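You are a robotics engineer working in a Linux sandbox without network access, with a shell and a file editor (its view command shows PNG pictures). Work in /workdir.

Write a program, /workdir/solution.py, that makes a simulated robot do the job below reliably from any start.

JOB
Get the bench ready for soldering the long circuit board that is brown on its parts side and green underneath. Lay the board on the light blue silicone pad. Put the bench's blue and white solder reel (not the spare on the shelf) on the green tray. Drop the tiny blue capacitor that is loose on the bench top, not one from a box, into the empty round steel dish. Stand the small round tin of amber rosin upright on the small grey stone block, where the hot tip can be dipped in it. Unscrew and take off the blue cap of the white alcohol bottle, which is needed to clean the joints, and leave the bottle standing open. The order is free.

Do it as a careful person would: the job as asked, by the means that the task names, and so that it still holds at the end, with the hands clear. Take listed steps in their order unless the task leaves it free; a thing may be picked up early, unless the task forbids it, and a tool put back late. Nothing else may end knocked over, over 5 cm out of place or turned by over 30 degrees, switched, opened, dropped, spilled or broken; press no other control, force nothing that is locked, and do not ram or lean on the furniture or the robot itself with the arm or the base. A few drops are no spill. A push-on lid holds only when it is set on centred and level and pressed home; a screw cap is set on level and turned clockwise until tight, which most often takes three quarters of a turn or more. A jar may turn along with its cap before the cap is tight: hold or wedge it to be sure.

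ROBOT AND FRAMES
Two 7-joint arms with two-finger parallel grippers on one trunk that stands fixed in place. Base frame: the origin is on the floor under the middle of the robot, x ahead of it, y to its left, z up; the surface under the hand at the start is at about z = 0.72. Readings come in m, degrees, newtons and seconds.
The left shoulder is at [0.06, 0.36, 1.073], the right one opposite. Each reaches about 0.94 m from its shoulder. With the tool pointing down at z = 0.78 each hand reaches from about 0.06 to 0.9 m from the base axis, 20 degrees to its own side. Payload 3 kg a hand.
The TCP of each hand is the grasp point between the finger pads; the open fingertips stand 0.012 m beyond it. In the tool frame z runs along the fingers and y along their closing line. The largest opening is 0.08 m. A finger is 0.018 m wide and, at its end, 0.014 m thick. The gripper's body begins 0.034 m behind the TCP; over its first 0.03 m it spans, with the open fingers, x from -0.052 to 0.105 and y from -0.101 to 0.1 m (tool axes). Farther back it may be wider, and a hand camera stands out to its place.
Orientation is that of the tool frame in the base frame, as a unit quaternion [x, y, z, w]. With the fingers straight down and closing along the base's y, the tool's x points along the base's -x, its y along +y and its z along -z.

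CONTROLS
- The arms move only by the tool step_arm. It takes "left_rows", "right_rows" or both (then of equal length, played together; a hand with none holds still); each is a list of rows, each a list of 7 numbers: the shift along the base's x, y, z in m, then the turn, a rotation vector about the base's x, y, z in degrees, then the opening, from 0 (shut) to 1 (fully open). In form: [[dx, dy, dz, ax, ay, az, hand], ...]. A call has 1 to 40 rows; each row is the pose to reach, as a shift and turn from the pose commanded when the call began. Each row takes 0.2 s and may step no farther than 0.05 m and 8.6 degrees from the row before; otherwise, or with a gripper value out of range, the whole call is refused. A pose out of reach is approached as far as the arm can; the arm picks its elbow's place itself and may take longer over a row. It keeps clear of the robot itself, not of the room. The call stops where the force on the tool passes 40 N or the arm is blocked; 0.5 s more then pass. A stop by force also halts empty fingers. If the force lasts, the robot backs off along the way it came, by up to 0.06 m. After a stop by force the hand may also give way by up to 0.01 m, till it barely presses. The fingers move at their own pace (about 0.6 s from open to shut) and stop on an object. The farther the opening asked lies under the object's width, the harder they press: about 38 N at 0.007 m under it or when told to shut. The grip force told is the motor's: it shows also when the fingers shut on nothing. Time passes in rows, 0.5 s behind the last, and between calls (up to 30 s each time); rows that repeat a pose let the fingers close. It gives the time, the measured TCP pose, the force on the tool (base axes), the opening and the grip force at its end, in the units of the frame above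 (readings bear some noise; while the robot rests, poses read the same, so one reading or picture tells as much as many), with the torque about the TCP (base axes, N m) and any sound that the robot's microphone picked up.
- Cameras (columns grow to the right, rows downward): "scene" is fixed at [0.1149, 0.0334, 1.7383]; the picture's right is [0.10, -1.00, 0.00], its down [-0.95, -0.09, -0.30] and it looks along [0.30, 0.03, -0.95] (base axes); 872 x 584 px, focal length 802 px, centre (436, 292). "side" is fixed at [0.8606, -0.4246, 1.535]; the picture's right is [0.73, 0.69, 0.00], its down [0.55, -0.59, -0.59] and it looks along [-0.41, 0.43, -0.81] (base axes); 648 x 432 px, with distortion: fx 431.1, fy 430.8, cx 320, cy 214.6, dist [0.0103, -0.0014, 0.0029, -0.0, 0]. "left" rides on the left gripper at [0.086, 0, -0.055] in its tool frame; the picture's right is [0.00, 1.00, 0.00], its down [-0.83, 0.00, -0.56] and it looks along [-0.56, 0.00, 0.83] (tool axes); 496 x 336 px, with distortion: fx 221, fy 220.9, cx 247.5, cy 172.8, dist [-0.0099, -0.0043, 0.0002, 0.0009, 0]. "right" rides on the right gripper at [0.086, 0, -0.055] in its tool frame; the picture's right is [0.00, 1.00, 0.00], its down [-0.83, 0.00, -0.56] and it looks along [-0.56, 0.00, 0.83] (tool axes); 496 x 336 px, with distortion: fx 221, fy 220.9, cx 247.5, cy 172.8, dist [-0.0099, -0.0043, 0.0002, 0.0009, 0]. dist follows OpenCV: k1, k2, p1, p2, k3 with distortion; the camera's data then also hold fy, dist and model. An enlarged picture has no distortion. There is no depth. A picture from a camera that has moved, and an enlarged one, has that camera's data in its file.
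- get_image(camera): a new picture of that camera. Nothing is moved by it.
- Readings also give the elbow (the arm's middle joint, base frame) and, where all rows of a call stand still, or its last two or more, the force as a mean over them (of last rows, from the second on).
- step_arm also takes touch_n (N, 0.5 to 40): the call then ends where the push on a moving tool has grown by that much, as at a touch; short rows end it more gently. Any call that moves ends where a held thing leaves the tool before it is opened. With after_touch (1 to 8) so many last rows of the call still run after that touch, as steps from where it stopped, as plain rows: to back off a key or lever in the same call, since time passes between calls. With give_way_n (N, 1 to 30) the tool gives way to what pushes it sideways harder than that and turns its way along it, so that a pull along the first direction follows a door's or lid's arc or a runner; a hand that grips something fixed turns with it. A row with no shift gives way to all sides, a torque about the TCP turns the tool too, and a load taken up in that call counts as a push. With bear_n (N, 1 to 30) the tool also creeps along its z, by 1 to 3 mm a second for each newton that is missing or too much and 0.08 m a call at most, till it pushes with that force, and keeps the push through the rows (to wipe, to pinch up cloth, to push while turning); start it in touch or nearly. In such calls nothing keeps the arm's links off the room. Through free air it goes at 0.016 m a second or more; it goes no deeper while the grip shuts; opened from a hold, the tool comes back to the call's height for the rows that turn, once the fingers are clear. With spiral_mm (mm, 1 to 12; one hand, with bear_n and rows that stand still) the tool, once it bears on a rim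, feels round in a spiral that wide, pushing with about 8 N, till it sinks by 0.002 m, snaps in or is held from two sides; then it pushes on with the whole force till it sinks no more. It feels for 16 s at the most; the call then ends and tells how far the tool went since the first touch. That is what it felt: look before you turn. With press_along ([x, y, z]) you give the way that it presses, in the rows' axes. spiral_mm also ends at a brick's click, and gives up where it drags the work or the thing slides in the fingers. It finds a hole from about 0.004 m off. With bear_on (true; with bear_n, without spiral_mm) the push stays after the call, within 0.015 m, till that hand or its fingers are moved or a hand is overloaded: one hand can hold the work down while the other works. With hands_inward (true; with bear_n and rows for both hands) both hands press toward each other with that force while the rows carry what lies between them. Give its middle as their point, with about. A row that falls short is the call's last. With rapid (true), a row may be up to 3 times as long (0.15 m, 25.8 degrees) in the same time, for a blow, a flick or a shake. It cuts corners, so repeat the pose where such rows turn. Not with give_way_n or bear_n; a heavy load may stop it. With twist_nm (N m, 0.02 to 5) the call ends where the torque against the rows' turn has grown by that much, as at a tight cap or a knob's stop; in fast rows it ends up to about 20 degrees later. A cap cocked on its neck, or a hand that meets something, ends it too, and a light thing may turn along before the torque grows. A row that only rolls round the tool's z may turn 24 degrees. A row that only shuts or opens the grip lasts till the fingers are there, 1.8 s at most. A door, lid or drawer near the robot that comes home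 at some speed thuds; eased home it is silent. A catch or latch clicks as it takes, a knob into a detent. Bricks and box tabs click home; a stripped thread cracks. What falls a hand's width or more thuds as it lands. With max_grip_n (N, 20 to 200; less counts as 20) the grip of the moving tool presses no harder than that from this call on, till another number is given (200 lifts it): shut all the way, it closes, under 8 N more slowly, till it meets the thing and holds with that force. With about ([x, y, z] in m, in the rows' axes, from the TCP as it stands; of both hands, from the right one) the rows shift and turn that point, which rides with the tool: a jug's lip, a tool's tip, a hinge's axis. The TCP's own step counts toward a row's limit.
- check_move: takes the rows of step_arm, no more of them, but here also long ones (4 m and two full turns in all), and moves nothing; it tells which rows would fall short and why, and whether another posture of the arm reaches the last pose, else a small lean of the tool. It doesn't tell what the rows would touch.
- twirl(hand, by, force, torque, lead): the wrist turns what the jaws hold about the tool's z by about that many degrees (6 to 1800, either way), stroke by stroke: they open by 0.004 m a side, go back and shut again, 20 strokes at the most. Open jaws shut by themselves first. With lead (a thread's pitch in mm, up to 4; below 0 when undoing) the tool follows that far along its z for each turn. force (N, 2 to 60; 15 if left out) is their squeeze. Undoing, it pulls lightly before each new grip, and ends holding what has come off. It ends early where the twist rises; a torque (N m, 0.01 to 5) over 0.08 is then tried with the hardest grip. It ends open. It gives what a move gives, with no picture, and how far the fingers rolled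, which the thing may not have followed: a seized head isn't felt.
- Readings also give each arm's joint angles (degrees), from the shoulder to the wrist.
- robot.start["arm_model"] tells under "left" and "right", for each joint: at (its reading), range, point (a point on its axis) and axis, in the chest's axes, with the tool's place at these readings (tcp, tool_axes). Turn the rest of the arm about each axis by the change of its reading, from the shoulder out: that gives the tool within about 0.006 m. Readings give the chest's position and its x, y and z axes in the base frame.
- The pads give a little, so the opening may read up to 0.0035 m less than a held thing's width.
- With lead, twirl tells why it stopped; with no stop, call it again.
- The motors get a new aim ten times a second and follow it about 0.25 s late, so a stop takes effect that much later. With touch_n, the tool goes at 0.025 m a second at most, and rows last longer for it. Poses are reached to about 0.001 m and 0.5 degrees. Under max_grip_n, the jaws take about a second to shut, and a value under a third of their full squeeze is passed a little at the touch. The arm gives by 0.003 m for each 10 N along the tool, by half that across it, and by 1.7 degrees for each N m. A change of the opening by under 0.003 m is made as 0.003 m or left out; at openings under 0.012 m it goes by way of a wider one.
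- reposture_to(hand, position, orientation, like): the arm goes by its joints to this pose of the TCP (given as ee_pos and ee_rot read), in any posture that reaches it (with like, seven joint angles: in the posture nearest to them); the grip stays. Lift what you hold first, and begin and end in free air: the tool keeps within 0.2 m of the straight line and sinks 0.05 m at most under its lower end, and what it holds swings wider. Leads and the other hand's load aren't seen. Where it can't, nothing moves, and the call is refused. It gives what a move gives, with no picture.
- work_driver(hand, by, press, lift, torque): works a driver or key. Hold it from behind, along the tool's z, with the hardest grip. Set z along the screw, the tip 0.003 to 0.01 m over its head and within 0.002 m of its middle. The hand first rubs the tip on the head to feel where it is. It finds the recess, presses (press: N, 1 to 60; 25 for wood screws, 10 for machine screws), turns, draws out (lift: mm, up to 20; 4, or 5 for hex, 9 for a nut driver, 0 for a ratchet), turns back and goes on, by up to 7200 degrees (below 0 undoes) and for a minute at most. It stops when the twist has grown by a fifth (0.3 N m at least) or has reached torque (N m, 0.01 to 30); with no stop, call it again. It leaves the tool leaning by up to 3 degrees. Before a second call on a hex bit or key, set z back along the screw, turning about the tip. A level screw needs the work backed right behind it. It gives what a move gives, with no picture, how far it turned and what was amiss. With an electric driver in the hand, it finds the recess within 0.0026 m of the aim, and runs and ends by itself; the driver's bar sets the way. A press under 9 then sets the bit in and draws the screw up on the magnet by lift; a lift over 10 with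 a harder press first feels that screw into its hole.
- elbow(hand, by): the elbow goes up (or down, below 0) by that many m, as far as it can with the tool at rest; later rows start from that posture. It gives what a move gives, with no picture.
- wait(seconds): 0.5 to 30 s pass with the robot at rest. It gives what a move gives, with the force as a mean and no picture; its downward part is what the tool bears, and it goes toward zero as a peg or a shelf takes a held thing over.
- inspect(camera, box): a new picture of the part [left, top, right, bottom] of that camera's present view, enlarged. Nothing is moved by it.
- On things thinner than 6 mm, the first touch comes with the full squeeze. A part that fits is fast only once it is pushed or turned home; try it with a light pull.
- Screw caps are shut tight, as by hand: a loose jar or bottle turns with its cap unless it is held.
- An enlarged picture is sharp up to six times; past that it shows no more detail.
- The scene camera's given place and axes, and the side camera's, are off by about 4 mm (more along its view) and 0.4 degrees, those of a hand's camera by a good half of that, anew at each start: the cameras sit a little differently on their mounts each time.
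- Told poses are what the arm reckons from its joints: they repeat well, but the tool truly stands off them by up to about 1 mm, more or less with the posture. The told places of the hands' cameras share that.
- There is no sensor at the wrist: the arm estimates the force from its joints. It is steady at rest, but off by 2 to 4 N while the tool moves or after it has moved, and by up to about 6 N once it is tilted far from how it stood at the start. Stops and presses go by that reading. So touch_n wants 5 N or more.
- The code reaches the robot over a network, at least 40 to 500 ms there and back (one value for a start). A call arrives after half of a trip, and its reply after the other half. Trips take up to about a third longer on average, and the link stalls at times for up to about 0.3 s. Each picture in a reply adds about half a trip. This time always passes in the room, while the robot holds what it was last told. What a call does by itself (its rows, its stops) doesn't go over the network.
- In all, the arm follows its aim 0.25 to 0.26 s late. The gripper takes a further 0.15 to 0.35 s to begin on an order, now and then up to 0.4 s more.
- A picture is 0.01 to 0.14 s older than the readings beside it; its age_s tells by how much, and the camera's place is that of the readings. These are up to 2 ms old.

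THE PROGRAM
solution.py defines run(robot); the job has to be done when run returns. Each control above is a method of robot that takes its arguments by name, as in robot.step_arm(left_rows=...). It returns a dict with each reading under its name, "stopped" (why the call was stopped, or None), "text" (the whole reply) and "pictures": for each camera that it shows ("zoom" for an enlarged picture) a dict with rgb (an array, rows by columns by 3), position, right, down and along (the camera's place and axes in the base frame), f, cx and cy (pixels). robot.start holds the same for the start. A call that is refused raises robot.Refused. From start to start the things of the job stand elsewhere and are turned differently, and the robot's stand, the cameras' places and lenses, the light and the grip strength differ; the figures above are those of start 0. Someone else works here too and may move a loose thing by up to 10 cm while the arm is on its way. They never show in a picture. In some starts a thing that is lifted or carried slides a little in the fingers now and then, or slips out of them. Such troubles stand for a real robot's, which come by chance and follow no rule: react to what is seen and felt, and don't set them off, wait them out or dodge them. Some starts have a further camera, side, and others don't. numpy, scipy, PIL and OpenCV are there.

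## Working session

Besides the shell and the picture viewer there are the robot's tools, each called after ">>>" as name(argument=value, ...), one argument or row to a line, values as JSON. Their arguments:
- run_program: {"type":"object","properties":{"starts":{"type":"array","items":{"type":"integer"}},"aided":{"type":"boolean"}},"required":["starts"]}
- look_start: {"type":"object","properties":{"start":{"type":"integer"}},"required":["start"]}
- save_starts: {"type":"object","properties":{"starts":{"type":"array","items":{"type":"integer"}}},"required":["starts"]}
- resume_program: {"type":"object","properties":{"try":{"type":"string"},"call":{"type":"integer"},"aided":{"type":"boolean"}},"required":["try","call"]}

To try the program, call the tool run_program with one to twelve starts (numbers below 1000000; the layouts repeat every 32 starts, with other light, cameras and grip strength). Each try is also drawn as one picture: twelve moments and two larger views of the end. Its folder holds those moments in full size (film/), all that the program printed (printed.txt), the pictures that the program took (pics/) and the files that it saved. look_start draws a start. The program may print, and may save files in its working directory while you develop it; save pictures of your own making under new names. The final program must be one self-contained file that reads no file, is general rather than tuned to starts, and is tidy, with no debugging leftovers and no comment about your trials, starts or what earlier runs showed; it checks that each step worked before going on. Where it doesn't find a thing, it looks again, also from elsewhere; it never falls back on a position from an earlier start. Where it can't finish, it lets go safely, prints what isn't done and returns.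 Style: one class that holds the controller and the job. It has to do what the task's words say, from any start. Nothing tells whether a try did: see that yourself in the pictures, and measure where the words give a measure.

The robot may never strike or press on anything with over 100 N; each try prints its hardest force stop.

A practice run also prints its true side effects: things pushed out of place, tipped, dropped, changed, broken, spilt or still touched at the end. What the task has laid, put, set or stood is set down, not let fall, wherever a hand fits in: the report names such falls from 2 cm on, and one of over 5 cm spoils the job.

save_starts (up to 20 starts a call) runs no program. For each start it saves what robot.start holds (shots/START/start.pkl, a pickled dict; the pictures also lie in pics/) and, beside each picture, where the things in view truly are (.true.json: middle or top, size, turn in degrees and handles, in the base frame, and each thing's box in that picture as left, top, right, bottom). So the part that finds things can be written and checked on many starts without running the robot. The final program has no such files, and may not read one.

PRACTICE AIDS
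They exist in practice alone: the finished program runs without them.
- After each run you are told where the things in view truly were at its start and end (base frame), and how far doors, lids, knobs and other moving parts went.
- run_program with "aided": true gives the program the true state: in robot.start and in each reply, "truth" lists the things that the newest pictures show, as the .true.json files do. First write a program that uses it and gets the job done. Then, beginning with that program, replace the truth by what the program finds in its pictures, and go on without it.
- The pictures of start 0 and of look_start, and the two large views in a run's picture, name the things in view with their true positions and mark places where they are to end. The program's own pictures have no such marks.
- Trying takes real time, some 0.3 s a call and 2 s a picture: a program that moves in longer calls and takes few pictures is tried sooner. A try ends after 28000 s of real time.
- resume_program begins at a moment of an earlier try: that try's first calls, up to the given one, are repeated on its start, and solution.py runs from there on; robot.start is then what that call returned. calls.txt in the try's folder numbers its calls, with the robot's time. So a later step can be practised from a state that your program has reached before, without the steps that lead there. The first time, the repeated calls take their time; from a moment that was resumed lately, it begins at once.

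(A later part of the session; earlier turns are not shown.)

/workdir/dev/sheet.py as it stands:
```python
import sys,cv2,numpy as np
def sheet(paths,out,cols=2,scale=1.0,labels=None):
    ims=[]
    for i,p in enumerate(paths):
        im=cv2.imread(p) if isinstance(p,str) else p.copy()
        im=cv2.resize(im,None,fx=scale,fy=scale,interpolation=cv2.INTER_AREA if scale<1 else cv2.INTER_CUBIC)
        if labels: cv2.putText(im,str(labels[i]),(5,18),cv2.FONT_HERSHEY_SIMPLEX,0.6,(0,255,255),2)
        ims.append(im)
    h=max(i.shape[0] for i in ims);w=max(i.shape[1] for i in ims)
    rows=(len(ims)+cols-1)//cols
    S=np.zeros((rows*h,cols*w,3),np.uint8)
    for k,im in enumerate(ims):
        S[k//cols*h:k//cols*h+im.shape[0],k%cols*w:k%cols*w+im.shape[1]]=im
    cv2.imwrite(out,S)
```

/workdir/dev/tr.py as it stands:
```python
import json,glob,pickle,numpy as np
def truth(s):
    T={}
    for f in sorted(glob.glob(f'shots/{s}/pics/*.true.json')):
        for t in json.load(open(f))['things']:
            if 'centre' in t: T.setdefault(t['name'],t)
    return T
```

View /workdir/view/a.png

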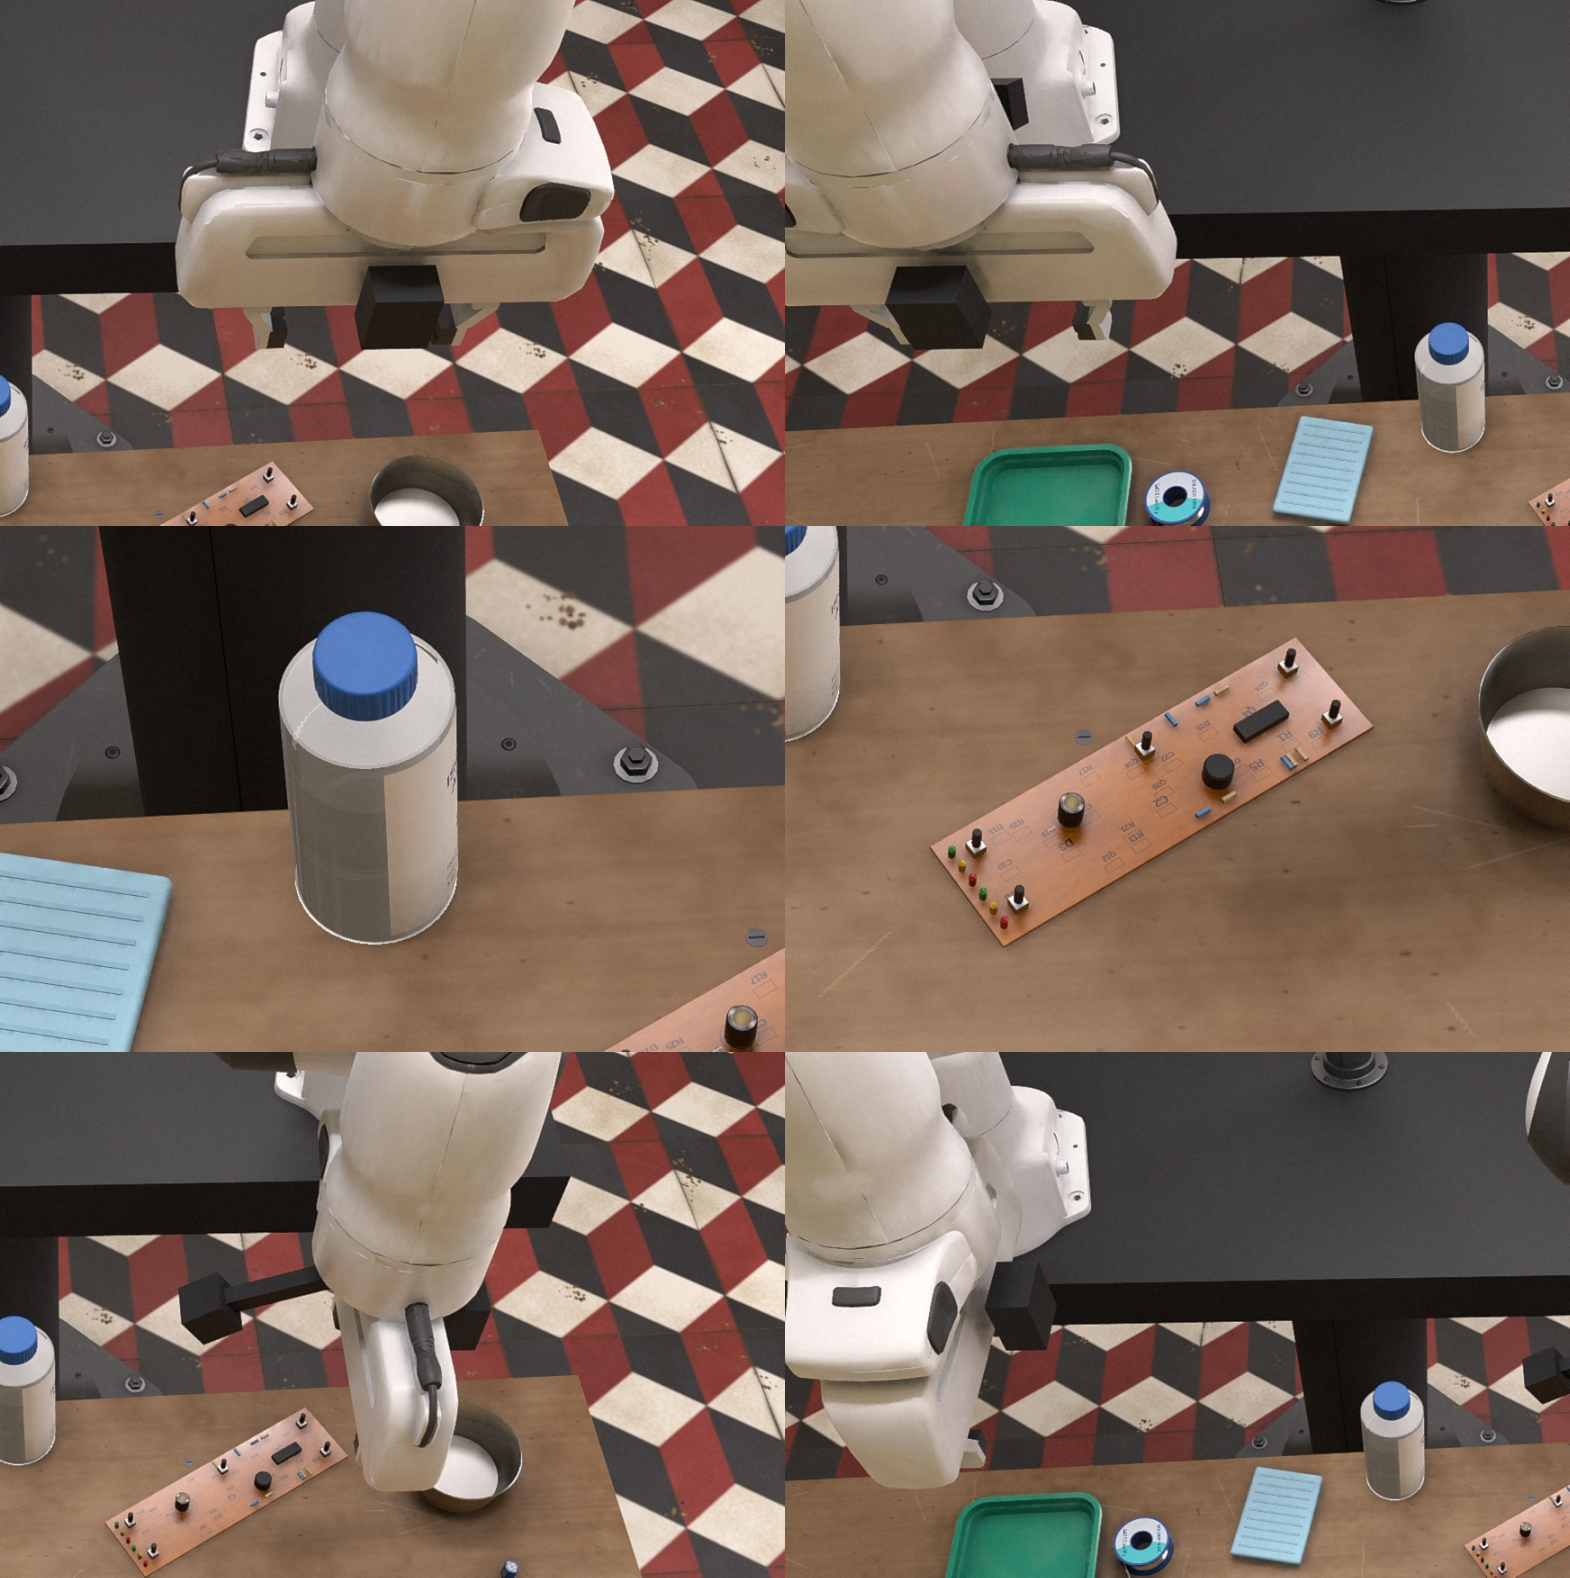

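```bash
cd /workdir; cat > dev/base.py <<'E'
import numpy as np, cv2
from scipy.spatial.transform import Rotation as Rot
DOWN=np.array([[-1.,0,0],[0,1,0],[0,0,-1]])
def rz(d): return Rot.from_euler('z',d,degrees=True).as_matrix()
def ry(d): return Rot.from_euler('y',d,degrees=True).as_matrix()
def rx(d): return Rot.from_euler('x',d,degrees=True).as_matrix()
def tool(yaw=0,lean=0):
    "lean>0: fingers point toward the heading yaw, camera underneath/behind"
    return rz(yaw)@ry(-lean)@DOWN
class Kin:
    def __init__(s,m,chest):
        s.at=np.radians(m['at']); s.rng=np.radians(m['range']); s.pt=np.array(m['point'])+chest
        s.ax=np.array(m['axis']); s.ax/=np.linalg.norm(s.ax,axis=1)[:,None]
        s.tcp=np.array(m['tcp'])+chest; s.R=Rot.from_matrix(np.array(m['tool_axes']).T).as_matrix()
    def fk(s,q):
        R=np.eye(3);t=np.zeros(3);P=[];A=[]
        for i in range(7):
            P.append(R@s.pt[i]+t);A.append(R@s.ax[i])
            Ri=cv2.Rodrigues(s.ax[i]*(q[i]-s.at[i]))[0]
            t=t+R@(s.pt[i]-Ri@s.pt[i]);R=R@Ri
        return R@s.tcp+t,R@s.R,np.array(P),np.array(A)
    def ik(s,p,R,q0,it=80,margin=0.05):
        q=np.array(q0,float)
        for _ in range(it):
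            x,Q,P,A=s.fk(q)
            e=np.r_[p-x,0.3*cv2.Rodrigues(R@Q.T)[0].ravel()]
            if np.abs(e).max()<2e-4: return q,True
            J=np.vstack([np.cross(A,x-P).T,0.3*A.T])
            d=J.T@np.linalg.solve(J@J.T+1e-4*np.eye(6),e)
            q=np.clip(q+d*min(1,0.3/np.abs(d).max()),s.rng[:,0]+margin,s.rng[:,1]-margin)
        return q,False
class B:
    def __init__(s,robot):
        s.robot=robot; s.r=robot.start; s.open={h:min(1,s.r[h+'_gripper_width']/0.08) for h in('left','right')}
        s.T={}; s.note(s.r)
        if 'arm_model' in s.r: s.kin={h:Kin(s.r['arm_model'][h],np.array(s.r['chest position'])) for h in('left','right')}
    def note(s,r):
        if 'left_ee_pos' in r: s.r=r
        for t in r.get('truth',[]):
            if 'centre' in t: s.T[t['name']]=t
        return r
    def pos(s,h): return np.array(s.r[h+'_ee_pos'])
    def rot(s,h): return Rot.from_quat(s.r[h+'_ee_rot']).as_matrix()
    def q(s,h): return np.radians(s.r[h+'_joint angles'])
    def move(s,h,p=None,R=None,op=None,step=0.04,ang=7,hold=1,**k):
        if op is not None: s.open[h]=op
        p0=s.pos(h);R0=s.rot(h)
        dp=np.zeros(3) if p is None else np.array(p)-p0
        dr=np.zeros(3) if R is None else Rot.from_matrix(R@R0.T).as_rotvec(degrees=True)
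        n=int(max(1,np.ceil(np.linalg.norm(dp)/step),np.ceil(np.linalg.norm(dr)/ang)))
        assert n+hold<=40,n
        rows=[[*map(float,dp*f),*map(float,dr*f),float(s.open[h])] for f in [i/n for i in range(1,n+1)]+[1]*hold]
        r=s.note(s.robot.step_arm(**{h+'_rows':rows},**k))
        s.show(h,p); return r
    def grip(s,h,w,n=3,**k):
        s.open[h]=w/0.08
        r=s.note(s.robot.step_arm(**{h+'_rows':[[0,0,0,0,0,0,float(s.open[h])]]*n},**k)); s.show(h); return r
    def show(s,h,p=None):
        r=s.r
        print(r['clock'],h,r[h+'_ee_pos'],'err',None if p is None else np.round((s.pos(h)-p)*1000,1),'F',r[h+'_contact_force'],'M',r[h+'_moment'],'w',r[h+'_gripper_width'],r[h+'_finger_force'],'q',np.round(r[h+'_joint angles']).astype(int).tolist(),r['stopped'] or '',s.extra(r))
    def extra(s,r):
        return [l for l in r['text'].split('\n') if not l.startswith(('clock','left_','right_','chest')) and 'joints allow' not in l]
    def zoom(s,cam,X,rad,pic=None):
        if cam in('left','right'):
            R=s.rot(cam);c=s.pos(cam)+R@[0.086,0,-0.055]
            pic=dict(position=c,right=R@[0,1,0],down=R@[-.827,0,-.562],along=R@[-.562,0,.827],f=221,cx=248,cy=170);W,H=496,336
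        else:
            pic=pic or s.robot.start['pictures'][cam];H,W=pic['rgb'].shape[:2]
        d=np.array(X)-pic['position'];z=d@pic['along'];k=pic['f']/z
        u=pic['cx']+k*d@pic['right'];v=pic['cy']+k*d@pic['down']
        box=[max(0,u-rad*k),max(0,v-rad*k),min(W,u+rad*k),min(H,v+rad*k)]
        return s.note(s.robot.inspect(camera=cam,box=[int(b) for b in box]))['pictures']['zoom']
E
cat > solution.py <<'E'
import sys,pickle; sys.path.insert(0,'/workdir/dev')
from base import *
def run(robot):
    b=B(robot); out=[]
    b.move('left',[0.5,0.3,0.95],tool(0))
    # right camera looks along +y
    R=tool(90,56)
    b.move('right',np.array([0.5,-0.25,1.0])-R@[0.086,0,-0.055],R)
    for yaw in (0,-90):
        b.move('left',[0.5,0.3,0.95],tool(yaw))
        z=b.zoom('right',[0.5,0.3,1.03],0.13)
        out.append((z,b.pos('left'),b.rot('left'),b.q('left')))
        z=b.zoom('right',[0.5,0.3,1.1],0.25)
        out.append((z,b.pos('left'),b.rot('left'),b.q('left')))
    z=b.zoom('right',[0.5,0.3,0.96],0.05)
    out.append((z,b.pos('left'),b.rot('left'),b.q('left')))
    b.move('left',[0.5,0.3,0.95],tool(0))
    z=b.zoom('right',[0.5,0.3,0.96],0.05)
    out.append((z,b.pos('left'),b.rot('left'),b.q('left')))
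    pickle.dump(out,open('/workdir/dev/hand.pkl','wb'))
    for h in('left','right'):
        x,R,_,_=b.kin[h].fk(b.q(h)); print(x-b.pos(h),np.abs(R-b.rot(h)).max())
E
```

```text
(no output)
```

>>> run_program(
  starts=[8],
  aided=true,
)

```text
start 8: the program ran to its end; ended at 18 s after 11 calls; force stops 0; side effects: none; picture: runs/004_start8/film.png
truly, at the start (base frame, m): green control board middle [0.431, 0.196, 0.728], turned -59.0 degrees; blue silicone heat pad middle [0.422, -0.055, 0.724], turned -101.0 degrees; solder reel middle [0.464, -0.165, 0.73], turned 7.0 degrees; green tray top [0.485, -0.266, 0.722], turned 2.0 degrees; new blue capacitor middle [0.501, 0.379, 0.726], turned 25.0 degrees; steel dish middle [0.421, 0.357, 0.736], turned -133.0 degrees; rosin tin middle [0.582, -0.135, 0.732], turned -67.0 degrees; grey abrasive block middle [0.615, -0.237, 0.727], turned 47.0 degrees; alcohol bottle middle [0.383, 0.049, 0.781], turned -160.0 degrees; alcohol bottle cap middle [0.383, 0.049, 0.838], turned -160.0 degrees; bulged capacitor middle [0.444, 0.162, 0.728], turned -59.0 degrees; green tray middle [0.485, -0.266, 0.727], turned 2.0 degrees; black test probe middle [0.672, 0.336, 0.725], turned -104.0 degrees; red test probe middle [0.69, 0.317, 0.725], turned -97.0 degrees; gun trigger middle [0.738, 0.219, 0.746], slid to -0.0 (shut 0.0, open 0.005); soldering gun cord middle [0.715, -0.296, 0.725]
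truly, at the end (base frame, m): green control board middle [0.431, 0.196, 0.728], turned -59.0 degrees; blue silicone heat pad middle [0.422, -0.055, 0.724], turned -101.0 degrees; solder reel middle [0.464, -0.165, 0.73], turned 7.0 degrees; green tray top [0.485, -0.266, 0.722], turned 2.0 degrees; new blue capacitor middle [0.501, 0.379, 0.726], turned 25.0 degrees; steel dish middle [0.421, 0.357, 0.736], turned -133.0 degrees; rosin tin middle [0.582, -0.135, 0.732], turned -67.0 degrees; grey abrasive block middle [0.615, -0.237, 0.727], turned 47.0 degrees; alcohol bottle middle [0.383, 0.049, 0.781], turned -160.0 degrees; bulged capacitor middle [0.444, 0.162, 0.728], turned -59.0 degrees; black test probe middle [0.672, 0.336, 0.725], turned -104.0 degrees; red test probe middle [0.69, 0.317, 0.725], turned -97.0 degrees; alcohol bottle cap middle [0.383, 0.049, 0.838], turned -160.0 degrees; gun trigger middle [0.738, 0.219, 0.746], slid to -0.0 (shut 0.0, open 0.005); green tray middle [0.485, -0.266, 0.727], turned 2.0 degrees; soldering gun middle [0.75, 0.208, 0.746], turned 80.0 degrees
truly, parts that move: gun trigger slides from 0 (shut) to 5 (open) mm: -0 at the start, -0 to -0 on the way, -0 at the end
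1.6 left [0.5, 0.3002, 0.9503] err [0.  0.2 0.3] F [-0.9, 0.0, -0.7] M [0.01, 0.0, -0.04] w 0.0801 0.1 q [3, -7, 4, 146, 1, 40, 7]  []
5.7 right [0.4998, -0.1563, 1.0409] err [-0.2  0.   0.4] F [0.7, 0.8, -3.0] M [-0.04, 0.58, 0.01] w 0.0801 0.0 q [38, -10, -28, 142, 66, 58, -123]  []
7.0 left [0.4997, 0.2997, 0.9507] err [-0.3 -0.3  0.7] F [-0.6, -0.5, -0.9] M [0.22, 0.05, -0.04] w 0.0801 0.0 q [4, -7, 4, 146, 1, 40, 7]  []
11.8 left [0.5004, 0.3002, 0.9497] err [ 0.4  0.2 -0.3] F [-1.4, 0.1, -0.7] M [-0.01, -0.22, -0.06] w 0.0801 0.1 q [9, -7, -2, 146, 0, 40, -82]  []
17.3 left [0.5004, 0.3006, 0.9496] err [ 0.4  0.6 -0.4] F [-0.6, -0.3, -0.3] M [0.16, -0.16, -0.04] w 0.0801 0.0 q [4, -7, 4, 146, 1, 40, 7]  []
[-0.00025543 -0.00031987  0.00017784] 0.0015471478049715747
[-2.91149059e-05 -3.73926563e-04 -3.08539174e-04] 0.002048190732914004
```

```bash
cd /workdir; cat > dev/handview.py <<'E'
import sys,pickle;sys.path.insert(0,'dev')
from base import *
from sheet import sheet
out=pickle.load(open('dev/hand.pkl','rb'))
def rect(k,ax,ext,sc,off=0):
    z,p,R,q=out[k]
    a=np.arange(ext[0],ext[1],1/sc);c=np.arange(ext[2],ext[3],1/sc)
    A,C=np.meshgrid(a,c)
    X=p+A[...,None]*R[:,ax]+C[...,None]*R[:,2]+off*R[:,1-ax]
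    d=X-z['position'];w=d@z['along']
    im=cv2.remap(z['rgb'][...,::-1],(z['cx']+z['f']*(d@z['right'])/w).astype('f4'),(z['cy']+z['f']*(d@z['down'])/w).astype('f4'),cv2.INTER_CUBIC)
    st=0.02 if sc<6000 else 0.01
    for g in np.arange(-0.4,0.4,st):
        u=int((g-ext[0])*sc);v=int((g-ext[2])*sc)
        cv2.line(im,(u,0),(u,9999),(0,200,0),1);cv2.line(im,(0,v),(9999,v),(0,200,0),1)
        cv2.putText(im,'%d'%round(g*1000),(u+1,10),0,0.35,(0,0,255),1);cv2.putText(im,'%d'%round(g*1000),(0,v-1),0,0.35,(0,0,255),1)
    return im
sheet([rect(0,0,(-.12,.13,-.2,.03),2400),rect(2,1,(-.125,.125,-.2,.03),2400),rect(5,0,(-.04,.04,-.05,.02),7500),rect(4,1,(-.01,.07,-.05,.02),7500)],'view/a.png',2)
sheet([out[1][0]['rgb'][...,::-1],out[3][0]['rgb'][...,::-1]],'view/b.png',2)
E
python3 dev/handview.py
```

```text
(no output)
```

View /workdir/view/a.png

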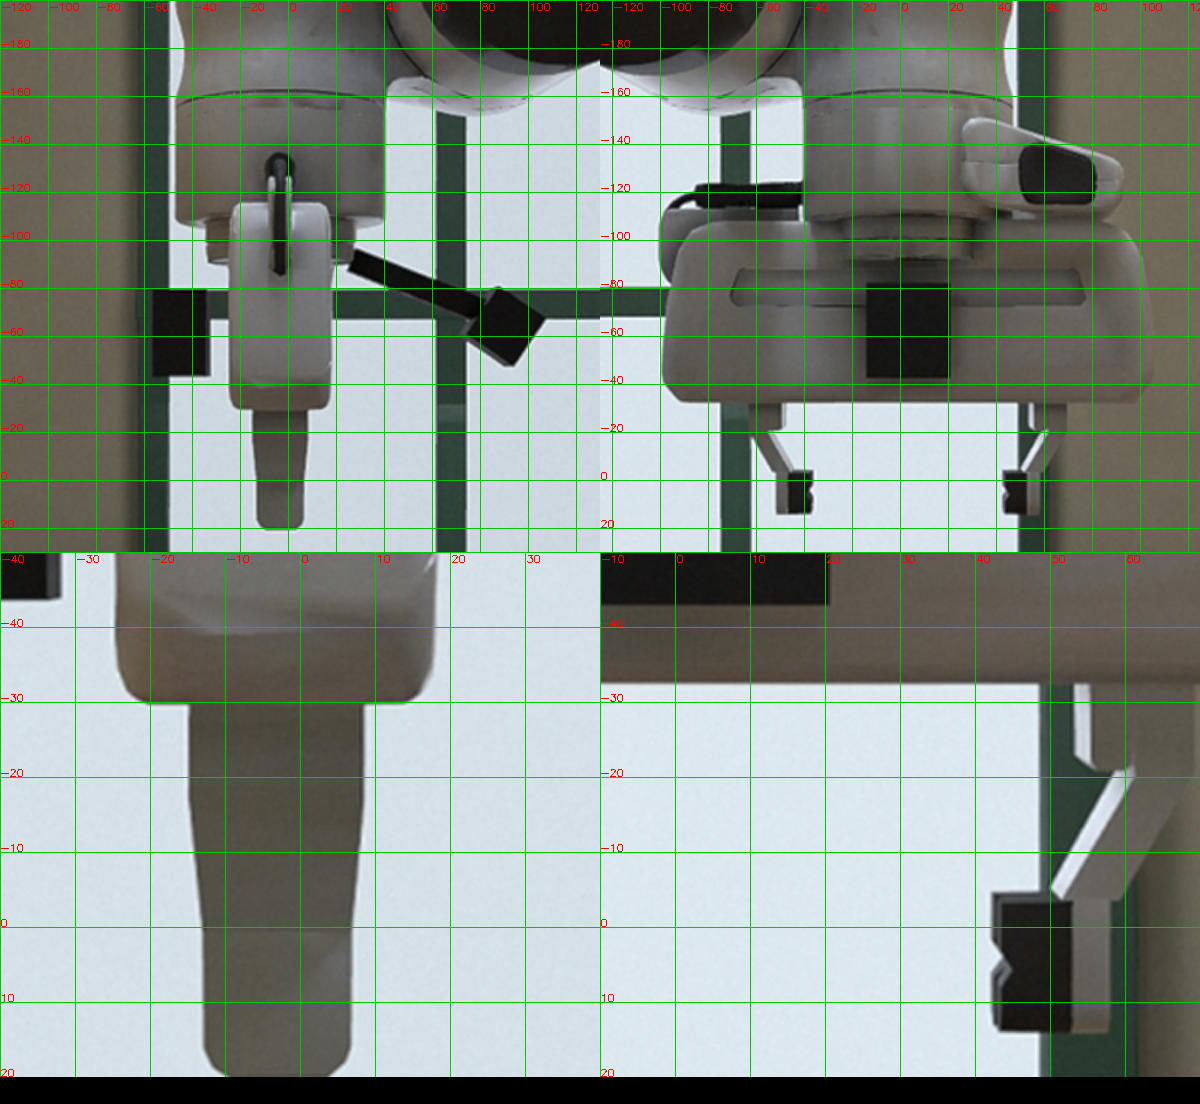

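View /workdir/view/b.png

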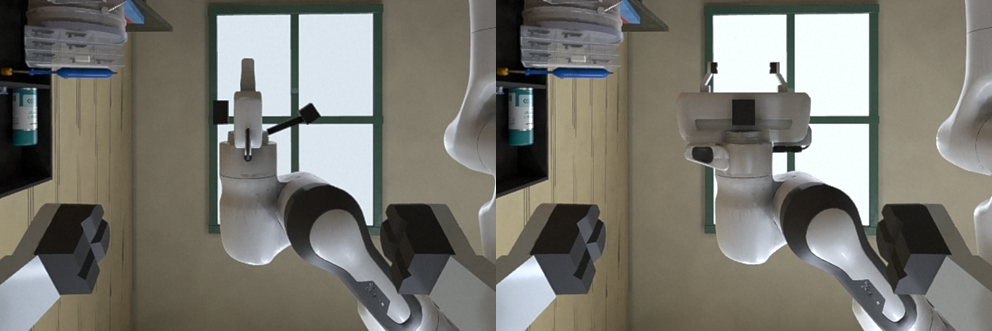

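```bash
cd /workdir; cat > dev/ortho.py <<'E'
import numpy as np,cv2,pickle
def project(p,X):
    d=X-p['position'];z=d@p['along'];x=d@p['right']/z;y=d@p['down']/z
    if 'dist' in p:
        k1,k2,p1,p2,k3=p['dist'];r=np.minimum(x*x+y*y,3);g=1+k1*r+k2*r*r+k3*r**3
        x,y=x*g+2*p1*x*y+p2*(r+2*x*x),y*g+p1*(r+2*y*y)+2*p2*x*y
    return np.where(z>0,p['cx']+p['f']*x,-9),p['cy']+p.get('fy',p['f'])*y
def ortho(p,x0,x1,y0,y1,res,z=0.72):
    Y,X=np.meshgrid(np.arange(y1,y0,-res),np.arange(x1,x0,-res))
    u,v=project(p,np.dstack([X,Y,np.full_like(X,z)]))
    return cv2.remap(p['rgb'],u.astype('f4'),v.astype('f4'),cv2.INTER_LINEAR)
def load(s): return pickle.load(open(f'/workdir/shots/{s}/start.pkl','rb'))
E
python3 -c "
import sys;sys.path.insert(0,'dev')
from tr import *
from ortho import *
from sheet import *
for s in range(32):
    T=truth(s);o=''
    for n,z in(('rosin tin',0.738),('grey abrasive block',0.752)):
        c=np.array(T[n]['centre'][:2]+[z]); d=[np.linalg.norm(c-[0.06,y,1.073]) for y in(0.36,-0.36)]
        o+=' %s %s L%.3f R%.3f'%(n[:5],c[:2],*d)
        if min(d)>0.86:o+=' <<<'
    if '<' in o: print(s,o)
ims=[];L=[11,15,17,24,20,9]
for s in L:
    d=load(s);im=ortho(d['pictures']['right'],0.6,1.15,-0.5,0.2,0.0013)[...,::-1].copy();ims.append(im)
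sheet(ims,'view/a.png',3,1,L)
"
```

```text
11  rosin [ 0.808 -0.226] L1.008 R0.830 grey  [ 0.912 -0.095] L1.018 R0.948 <<<
15  rosin [ 0.905 -0.122] L1.029 R0.940 <<< grey  [ 0.687 -0.348] L0.999 R0.704
17  rosin [ 0.83  -0.084] L0.950 R0.884 <<< grey  [ 0.921 -0.191] L1.071 R0.934 <<<
20  rosin [0.833 0.029] L0.905 R0.928 <<< grey  [ 0.77  -0.343] L1.049 R0.779
24  rosin [0.582 0.112] L0.668 R0.779 grey  [ 0.902 -0.186] L1.054 R0.918 <<<
```

View /workdir/view/a.png

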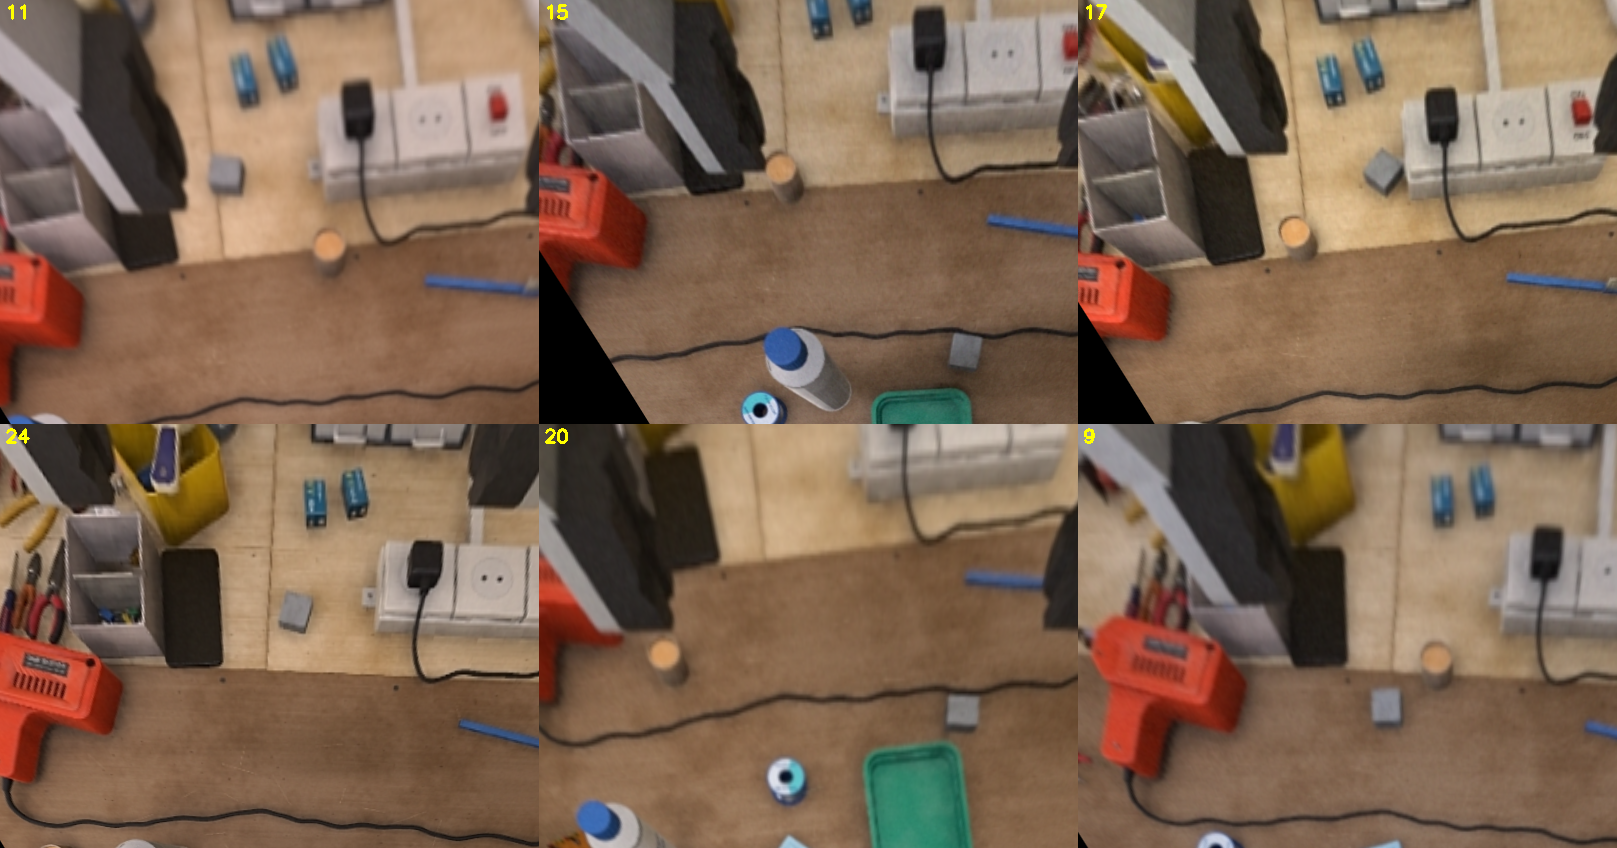

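```bash
cd /workdir; cat > solution.py <<'E'
import sys,pickle; sys.path.insert(0,'/workdir/dev')
from base import *
def run(robot):
    b=B(robot); h='left'
    t=b.T['green control board']; c=np.array(t['centre']); yaw=(t['yaw']+90)%180-90
    R=tool(yaw)
    b.move(h,[c[0],c[1],0.88],R,op=0.8)
    b.move(h,[c[0],c[1],0.79],R)
    b.zoom(h,c,0.1)
    b.move(h,[c[0],c[1],0.74],R,step=0.02)
    b.move(h,[c[0],c[1],0.726],R,step=0.001,touch_n=5,hold=0)
    b.note(robot.wait(seconds=0.5)); b.show(h)
    b.zoom('scene',c,0.07)
    b.grip(h,0.04,n=5)
    b.zoom('scene',c,0.07)
    p=b.pos(h)
    b.move(h,p+[0,0,0.02],R,step=0.005)
    b.zoom('scene',c,0.1)
    print(b.T['green control board'])
    b.move(h,p+[0,0,0.16],R,step=0.02)
    b.zoom(h,b.pos(h),0.1)
    print(b.T['green control board'])
    t=b.T['blue silicone heat pad']; c=np.array(t['centre']); yaw=(t['yaw']+180)%180-90
    R=tool(yaw)
    b.move(h,[c[0],c[1],p[2]+0.16],R,step=0.03)
    b.move(h,[c[0],c[1],p[2]+0.02],R,step=0.03)
    b.zoom('scene',c,0.1)
    print(b.T['green control board'])
    b.move(h,[c[0],c[1],p[2]+0.002],R,step=0.001,touch_n=5,hold=0)
    b.grip(h,0.062,n=3)
    b.move(h,[c[0],c[1],0.9],R)
    b.zoom('scene',c,0.1)
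E
```

```text
(no output)
```

>>> run_program(
  starts=[8],
  aided=true,
)

```text
start 8: the program ran to its end; ended at 35 s after 20 calls; force stops 0; side effects: none; picture: runs/005_start8/film.png
truly, at the start (base frame, m): green control board middle [0.431, 0.196, 0.728], turned -59.0 degrees; blue silicone heat pad middle [0.422, -0.055, 0.724], turned -101.0 degrees; solder reel middle [0.464, -0.165, 0.73], turned 7.0 degrees; green tray top [0.485, -0.266, 0.722], turned 2.0 degrees; new blue capacitor middle [0.501, 0.379, 0.726], turned 25.0 degrees; steel dish middle [0.421, 0.357, 0.736], turned -133.0 degrees; rosin tin middle [0.582, -0.135, 0.732], turned -67.0 degrees; grey abrasive block middle [0.615, -0.237, 0.727], turned 47.0 degrees; alcohol bottle middle [0.383, 0.049, 0.781], turned -160.0 degrees; alcohol bottle cap middle [0.383, 0.049, 0.838], turned -160.0 degrees; bulged capacitor middle [0.444, 0.162, 0.728], turned -59.0 degrees; green tray middle [0.485, -0.266, 0.727], turned 2.0 degrees; black test probe middle [0.672, 0.336, 0.725], turned -104.0 degrees; red test probe middle [0.69, 0.317, 0.725], turned -97.0 degrees; gun trigger middle [0.738, 0.219, 0.746], slid to -0.0 (shut 0.0, open 0.005); soldering gun cord middle [0.715, -0.296, 0.725]
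truly, at the end (base frame, m): green control board middle [0.422, -0.055, 0.736], turned -11.0 degrees; blue silicone heat pad middle [0.422, -0.055, 0.724], turned -101.0 degrees; solder reel middle [0.464, -0.165, 0.73], turned 7.0 degrees; green tray top [0.485, -0.266, 0.722], turned 2.0 degrees; new blue capacitor middle [0.501, 0.379, 0.726], turned 25.0 degrees; steel dish middle [0.421, 0.357, 0.736], turned -133.0 degrees; rosin tin middle [0.582, -0.135, 0.732], turned -67.0 degrees; grey abrasive block middle [0.615, -0.237, 0.727], turned 47.0 degrees; alcohol bottle middle [0.383, 0.049, 0.781], turned -160.0 degrees; alcohol bottle cap middle [0.383, 0.049, 0.838], turned -160.0 degrees; bulged capacitor middle [0.456, -0.067, 0.736], turned -11.0 degrees; green tray middle [0.485, -0.266, 0.727], turned 2.0 degrees; soldering gun cord middle [0.715, -0.296, 0.725]; soldering gun middle [0.75, 0.208, 0.746], turned 80.0 degrees; gun trigger middle [0.738, 0.219, 0.746], slid to -0.0 (shut 0.0, open 0.005)
truly, parts that move: gun trigger slides from 0 (shut) to 5 (open) mm: -0 at the start, -0 to -0 on the way, -0 at the end
1957, 0.7325] err [-0.1 -0.3  6.5] F [0.7, 0.2, 0.2] M [0.17, 0.1, 0.05] w 0.0641 0.2 q [22, 27, 0, 150, -9, 3, -28] stopped in row 10 (left hand): the force on the tool changed by as much as was asked; the commanded pose now lies on the row's line, as far along as the tool got ["stopped in row 10 (left hand): the force on the tool changed by as much as was asked; the commanded pose now lies on the row's line, as far along as the tool got"]
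11.0 left [0.4309, 0.1958, 0.7325] err None F [0.4, 0.2, 0.1] M [0.18, 0.07, 0.04] w 0.0641 0.0 q [22, 27, 0, 150, -9, 3, -28]  []
13.9 left [0.4309, 0.1958, 0.7325] err None F [0.2, 0.4, 1.1] M [0.33, 0.13, 0.07] w 0.0487 35.8 q [22, 27, 0, 150, -9, 3, -28]  []
16.6 left [0.431, 0.1956, 0.7519] err [ 0.1 -0.2 -0.6] F [0.3, 0.8, -1.0] M [-0.06, 0.08, -0.21] w 0.0487 36.8 q [19, 23, 2, 152, -8, 6, -29]  []
{'name': 'green control board', 'centre': [0.431, 0.196, 0.747], 'size': [0.176, 0.05, 0.016], 'yaw': -59.0, 'tilt': 1, 'foot_top_z': [0.739, 0.756]}
19.9 left [0.4303, 0.1961, 0.8931] err [-0.6  0.3  0.6] F [-0.1, -0.7, -0.2] M [0.14, -0.14, -0.15] w 0.0487 35.9 q [15, -4, 10, 155, 1, 30, -36]  []
{'name': 'green control board', 'centre': [0.43, 0.196, 0.888], 'size': [0.176, 0.05, 0.016], 'yaw': -58.0, 'tilt': 0, 'foot_top_z': [0.88, 0.896]}
23.4 left [0.4225, -0.0551, 0.892] err [ 0.5 -0.1 -0.5] F [0.1, 0.0, -0.6] M [0.17, 0.17, -0.1] w 0.0487 36.1 q [32, 16, 17, 127, -8, 38, 44]  []
25.5 left [0.4219, -0.0549, 0.7526] err [-0.1  0.1  0.1] F [-1.0, -0.2, -0.7] M [0.06, -0.08, 0.16] w 0.0487 36.0 q [37, 35, 10, 124, -16, 22, 49]  []
{'name': 'green control board', 'centre': [0.422, -0.055, 0.748], 'size': [0.176, 0.05, 0.016], 'yaw': -11.0, 'tilt': 0, 'foot_top_z': [0.74, 0.757]}
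30.3 left [0.4221, -0.0547, 0.7402] err [0.1 0.3 5.7] F [-1.3, 0.5, 3.2] M [0.08, 0.14, -0.01] w 0.0487 35.8 q [37, 37, 10, 123, -16, 21, 50] stopped in row 16 (left hand): the force on the tool changed by as much as was asked; the commanded pose now lies on the row's line, as far along as the tool got ["stopped in row 16 (left hand): the force on the tool changed by as much as was asked; the commanded pose now lies on the row's line, as far along as the tool got"]
32.2 left [0.4222, -0.0547, 0.7402] err None F [-0.6, 0.0, 0.6] M [-0.06, 0.0, 0.03] w 0.0619 0.0 q [37, 37, 10, 123, -16, 21, 50]  []
34.1 left [0.4219, -0.0552, 0.8998] err [-0.1 -0.2 -0.2] F [0.6, 0.1, -0.4] M [0.06, 0.0, -0.22] w 0.0619 0.1 q [32, 15, 17, 127, -7, 38, 43]  []
```

```bash
cd /workdir; cat > dev/ik1.py <<'E'
import sys;sys.path.insert(0,'dev')
from base import *
from ortho import load
d=load(0)
K={h:Kin(d['arm_model'][h],np.array(d['chest position'])) for h in('left','right')}
FL=rz(180)
def spheres(k,q):
    x,R,P,A=k.fk(q); w=P[4]; f=(P[3]-w); 
    fa=A[4]*np.sign(A[4]@f); s=-A[5]
    S=[(w,.05),(w+s*.082,.05),(w+s*.085+fa*.08,.035),(w+s*.06+fa*.16,.04),(w+fa*.22,.055),(w+fa*.3,.06),(P[3]+A[3]*.05,.06),(P[3]-A[3]*.05,.06)]
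    S+=[(x-R[:,2]*z,.048) for z in(.15,.2,.24)]
    return S
if __name__=='__main__':
  rng=np.random.default_rng(0)
  for bx,by in((0.38,0.05),(0.37,0.23),(0.36,-0.22),(0.55,0.0),(0.64,-0.18)):
    print('bottle',bx,by)
    for yaw in range(-165,16,15):
        R=tool(yaw,80)@FL; best=None
        for i in range(12):
            k=K['left'];q0=rng.uniform(k.rng[:,0],k.rng[:,1])*0.6; q0[1]=abs(q0[1])*.5;q0[3]=2;q0[0]*=.5;q0[2]*=.5
            q,ok=k.ik(np.array([bx,by,0.79]),R,q0)
            if ok:
                m=np.degrees(np.minimum(q-k.rng[:,0],k.rng[:,1]-q).min()); low=min(c[2]-r for c,r in spheres(k,q))-0.72
                sc=min(m/20,low/0.04)
                if best is None or sc>best[0]: best=(sc,m,low,q)
        if best: print('  ',yaw,'m %.0f low %.3f'%best[1:3],np.degrees(best[3]).round().astype(int))
E
python3 dev/ik1.py
```

```text
bottle 0.38 0.05
   -165 m 39 low 0.048 [-10  60  38 104  16  88  37]
   -150 m 49 low 0.048 [ -2  50  25 113  37  83  27]
   -135 m 53 low 0.048 [ 20  42   0 121  63  87  16]
   -120 m 45 low 0.048 [ 41  41 -21 129  85  95  10]
   -105 m 36 low 0.048 [ 34  36 -14 138  97  87   8]
   -90 m 30 low 0.048 [  3  35  16 144 106  71   0]
   -75 m 25 low 0.048 [ -1  35  22 149 125  71  -9]
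   -60 m 22 low 0.048 [-25  46  42 152 138  65 -28]
   -45 m 6 low 0.048 [-16  45  40 156 158  80 -31]
   -30 m 14 low 0.048 [  75   32  -15  155 -150   82   10]
   -15 m 22 low 0.048 [  52   32    9  152 -135   86   -1]
   0 m 25 low 0.048 [  11   49   46  149 -134  109  -18]
   15 m 35 low 0.048 [  32   42   34  139 -107  100  -10]
bottle 0.37 0.23
   -165 m 55 low 0.048 [  9  44  -1 115  24 100   7]
   -150 m 53 low 0.048 [  0  42   3 121  31  94  11]
   -135 m 46 low 0.048 [-13  40  11 128  38  86  13]
   -120 m 38 low 0.048 [-37  41  28 136  40  72  18]
   -105 m 33 low 0.048 [ -4  34  -4 141  67  84   3]
   -90 m 26 low 0.048 [  2  33 -11 148  83  86  -1]
   -75 m 19 low 0.048 [-41  34  25 155  88  66  -6]
   -60 m 13 low 0.048 [-26  31  12 161 108  77 -13]
   -45 m 7 low 0.048 [  1  31  -4 167 132  94 -12]
   -30 m 4 low 0.048 [-30  38  21 170 142  92 -26]
   -15 m 4 low 0.048 [  77   38  -22  170 -141   90   27]
   0 m 8 low 0.048 [  64   32   -9  166 -127   87   17]
   15 m 13 low 0.048 [  59   31   -3  161 -110   82   11]
bottle 0.36 -0.22
   -165 m 25 low 0.048 [ 38  74  12  60  51 100  44]
   -150 m 36 low 0.048 [41 63  6 80 68 88 38]
   -135 m 44 low 0.048 [42 55  4 94 83 79 32]
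   -120 m 46 low 0.048 [ 29  53  22 104  90  60  25]
   -105 m 48 low 0.048 [ 25  51  27 110 109  53  13]
   -90 m 26 low 0.048 [ 46  44   8 117 138  61   9]
   -75 m 10 low 0.048 [ 26  49  31 118 154  55 -13]
   -45 m 7 low 0.048 [  59   43    9  120 -157   66  -13]
   -30 m 34 low 0.048 [  83   45  -11  115 -130   61  -11]
   -15 m 46 low 0.048 [  67   48   10  110 -118   75  -24]
   0 m 44 low 0.048 [ 99  55 -24 101 -81  61 -28]
   15 m 41 low 0.048 [ 70  58  13  89 -89  92 -33]
bottle 0.55 0.0
   -150 m 26 low 0.048 [  9  73  17  61  40 105  41]
   -135 m 36 low 0.048 [ 6 63 17 81 50 90 38]
   -120 m 41 low 0.048 [-2 58 24 96 58 74 35]
   -105 m 49 low 0.048 [ 27  50 -10 106  94  85  25]
   -90 m 53 low 0.048 [ 32  45 -12 116 111  80  22]
   -75 m 36 low 0.048 [ 33  42  -9 123 128  74  16]
   -60 m 24 low 0.048 [  6  42  21 125 140  60  -2]
   -45 m 12 low 0.048 [-29  65  52 126 152  50 -40]
   -15 m 20 low 0.048 [  64   41  -18  126 -144   62    2]
   0 m 41 low 0.048 [  65   43  -16  122 -123   62   -8]
   15 m 48 low 0.048 [  36   46   16  117 -116   82  -22]
bottle 0.64 -0.18
   -105 m 26 low 0.048 [24 73 12 62 83 66 47]
   -90 m 31 low 0.048 [18 68 24 75 93 49 35]
   -75 m 37 low 0.048 [ 26  62  14  81 122  46  23]
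   -60 m 22 low 0.048 [ 16  65  30  83 142  36  -2]
   -30 m 5 low 0.048 [  46   58   -1   86 -159   45  -12]
   -15 m 25 low 0.048 [  42   60    8   85 -139   54  -28]
   0 m 33 low 0.048 [  34   66   23   80 -131   70  -42]
   15 m 28 low 0.048 [ 67  71 -20  67 -81  59 -44]
```

```bash
cd /workdir; cat > dev/cl1.py <<'E'
import sys;sys.path.insert(0,'dev')
from base import *
from scipy.spatial import cKDTree
FL=rz(180)
def box(lo,hi,st=0.004):
    g=[np.linspace(a,b,int(np.ceil((b-a)/st))+1) for a,b in zip(lo,hi)]
    P=np.stack(np.meshgrid(*g),-1).reshape(-1,3)
    return P[((P==lo)|(P==hi)).any(1)]
def cyl(r,z0,z1,st=0.004):
    a=np.linspace(0,6.283,int(6.283*r/st)+2);z=np.linspace(z0,z1,int((z1-z0)/st)+2)
    return np.array([[r*np.cos(t),r*np.sin(t),k] for t in a for k in z])
def hand(w,fing=True):
    P=[box([-.021,-.103,-.112],[.021,.103,-.034]),box([-.053,-.016,-.081],[-.028,.016,-.045]),
       box([-.012]*3,[.012]*3)@ry(-34).T+[.093,0,-.065],box([-.03,-.005,-.005],[.03,.005,.005])@ry(-22).T+[.055,0,-.082],cyl(.046,-.26,-.107,.008),box([-.05,0,-.15],[0,.09,-.11])]
    for s in((1,-1) if fing else ()):
        P+=[box([-.009,w/2,-.006],[.009,w/2+.014,.012])*[1,s,1],box([-.0105,w/2+.008,-.034],[.0105,w/2+.027,-.006])*[1,s,1]]
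    return np.vstack(P)
bottle=np.vstack([cyl(.026,0,.1),cyl(.02,.1,.106),cyl(.0155,.106,.125)])
if __name__=='__main__':
  for th,h in((0,.06),(0,.07),(5,.065),(10,.06),(10,.07),(15,.06)):
    R=tool(180,90-th)@FL; H=hand(.052)@R.T+[0,0,h]; t=cKDTree(H)
    print('holder th',th,'h',h,'low %.3f'%H[:,2].min(),'to bottle %.3f'%cKDTree(bottle).query(hand(.052,False)@R.T+[0,0,h])[0].min())
    for lam in(0,20,30,40,50,60):
      for fl in(0,1):
        o=[]
        for az in(0,15,30,45,60,75):
            R=tool(az,lam)@(FL if fl else np.eye(3)); T=hand(.042)@R.T+np.array([0,0,.1195])-R[:,2]*0.004
            o.append(t.query(T)[0].min())
        if min(o[:3])>0.012: print('    lam',lam,'flip',fl,np.round(np.array(o)*1000).astype(int))
E
python3 dev/cl1.py
```

```text
holder th 0 h 0.06 low 0.007 to bottle 0.008
    lam 0 flip 1 [18 17 15  5  1  1]
    lam 20 flip 0 [31 30 29 20  9  1]
    lam 20 flip 1 [32 32 30 20  9  1]
    lam 30 flip 0 [39 38 34 27 16  4]
    lam 30 flip 1 [39 38 34 27 16  4]
    lam 40 flip 0 [38 37 32 29 20 11]
    lam 40 flip 1 [38 37 32 29 20 11]
    lam 50 flip 0 [37 36 31 28 22 14]
    lam 50 flip 1 [37 36 31 28 22 14]
    lam 60 flip 0 [37 35 30 28 25 16]
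    lam 60 flip 1 [37 35 30 28 25 16]
holder th 0 h 0.07 low 0.017 to bottle 0.008
    lam 20 flip 0 [23 21 21 19  8  0]
    lam 20 flip 1 [22 22 25 19  8  0]
    lam 30 flip 0 [29 28 25 21 15  2]
    lam 30 flip 1 [29 28 25 21 15  2]
    lam 40 flip 0 [28 27 24 20 17 10]
    lam 40 flip 1 [28 27 24 20 17 10]
    lam 50 flip 0 [28 27 23 19 17 16]
    lam 50 flip 1 [28 27 23 19 17 16]
    lam 60 flip 0 [27 27 22 18 17 17]
    lam 60 flip 1 [27 27 22 18 17 17]
holder th 5 h 0.065 low 0.016 to bottle 0.006
    lam 20 flip 0 [19 17 17 13  4  1]
    lam 20 flip 1 [24 24 22 13  4  1]
    lam 30 flip 0 [30 28 26 21 11  1]
    lam 30 flip 1 [33 30 26 21 11  1]
    lam 40 flip 0 [32 30 25 21 18  8]
    lam 40 flip 1 [32 30 25 21 18  8]
    lam 50 flip 0 [32 29 23 20 19 14]
    lam 50 flip 1 [32 29 23 20 19 14]
    lam 60 flip 0 [32 28 23 20 19 16]
    lam 60 flip 1 [32 28 23 20 19 16]
holder th 10 h 0.06 low 0.016 to bottle 0.004
    lam 20 flip 1 [24 20 14  7  1  1]
    lam 30 flip 0 [25 23 21 14  6  0]
    lam 30 flip 1 [32 28 22 14  6  0]
    lam 40 flip 0 [35 31 25 22 13  5]
    lam 40 flip 1 [36 31 25 22 13  5]
    lam 50 flip 0 [36 29 24 21 19 10]
    lam 50 flip 1 [36 29 24 21 19 10]
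    lam 60 flip 0 [35 28 24 21 21 13]
    lam 60 flip 1 [35 28 24 21 21 13]
holder th 10 h 0.07 low 0.026 to bottle 0.004
    lam 20 flip 1 [17 17 17 10  2  1]
    lam 30 flip 0 [18 15 14 14 10  1]
    lam 30 flip 1 [24 22 18 14 10  1]
    lam 40 flip 0 [27 23 18 13 11  7]
    lam 40 flip 1 [27 23 18 13 11  7]
    lam 50 flip 0 [26 23 16 12 11 10]
    lam 50 flip 1 [26 23 16 12 11 10]
    lam 60 flip 0 [26 22 15 12 11 10]
    lam 60 flip 1 [26 22 15 12 11 10]
holder th 15 h 0.06 low 0.020 to bottle 0.002
    lam 30 flip 1 [23 19 14  8  3  1]
    lam 40 flip 0 [26 24 21 16 10  3]
    lam 40 flip 1 [30 27 22 16 10  3]
    lam 50 flip 0 [33 26 21 18 17 11]
    lam 50 flip 1 [33 26 21 18 17 11]
    lam 60 flip 0 [31 25 20 18 17 14]
    lam 60 flip 1 [31 25 20 18 17 14]
```

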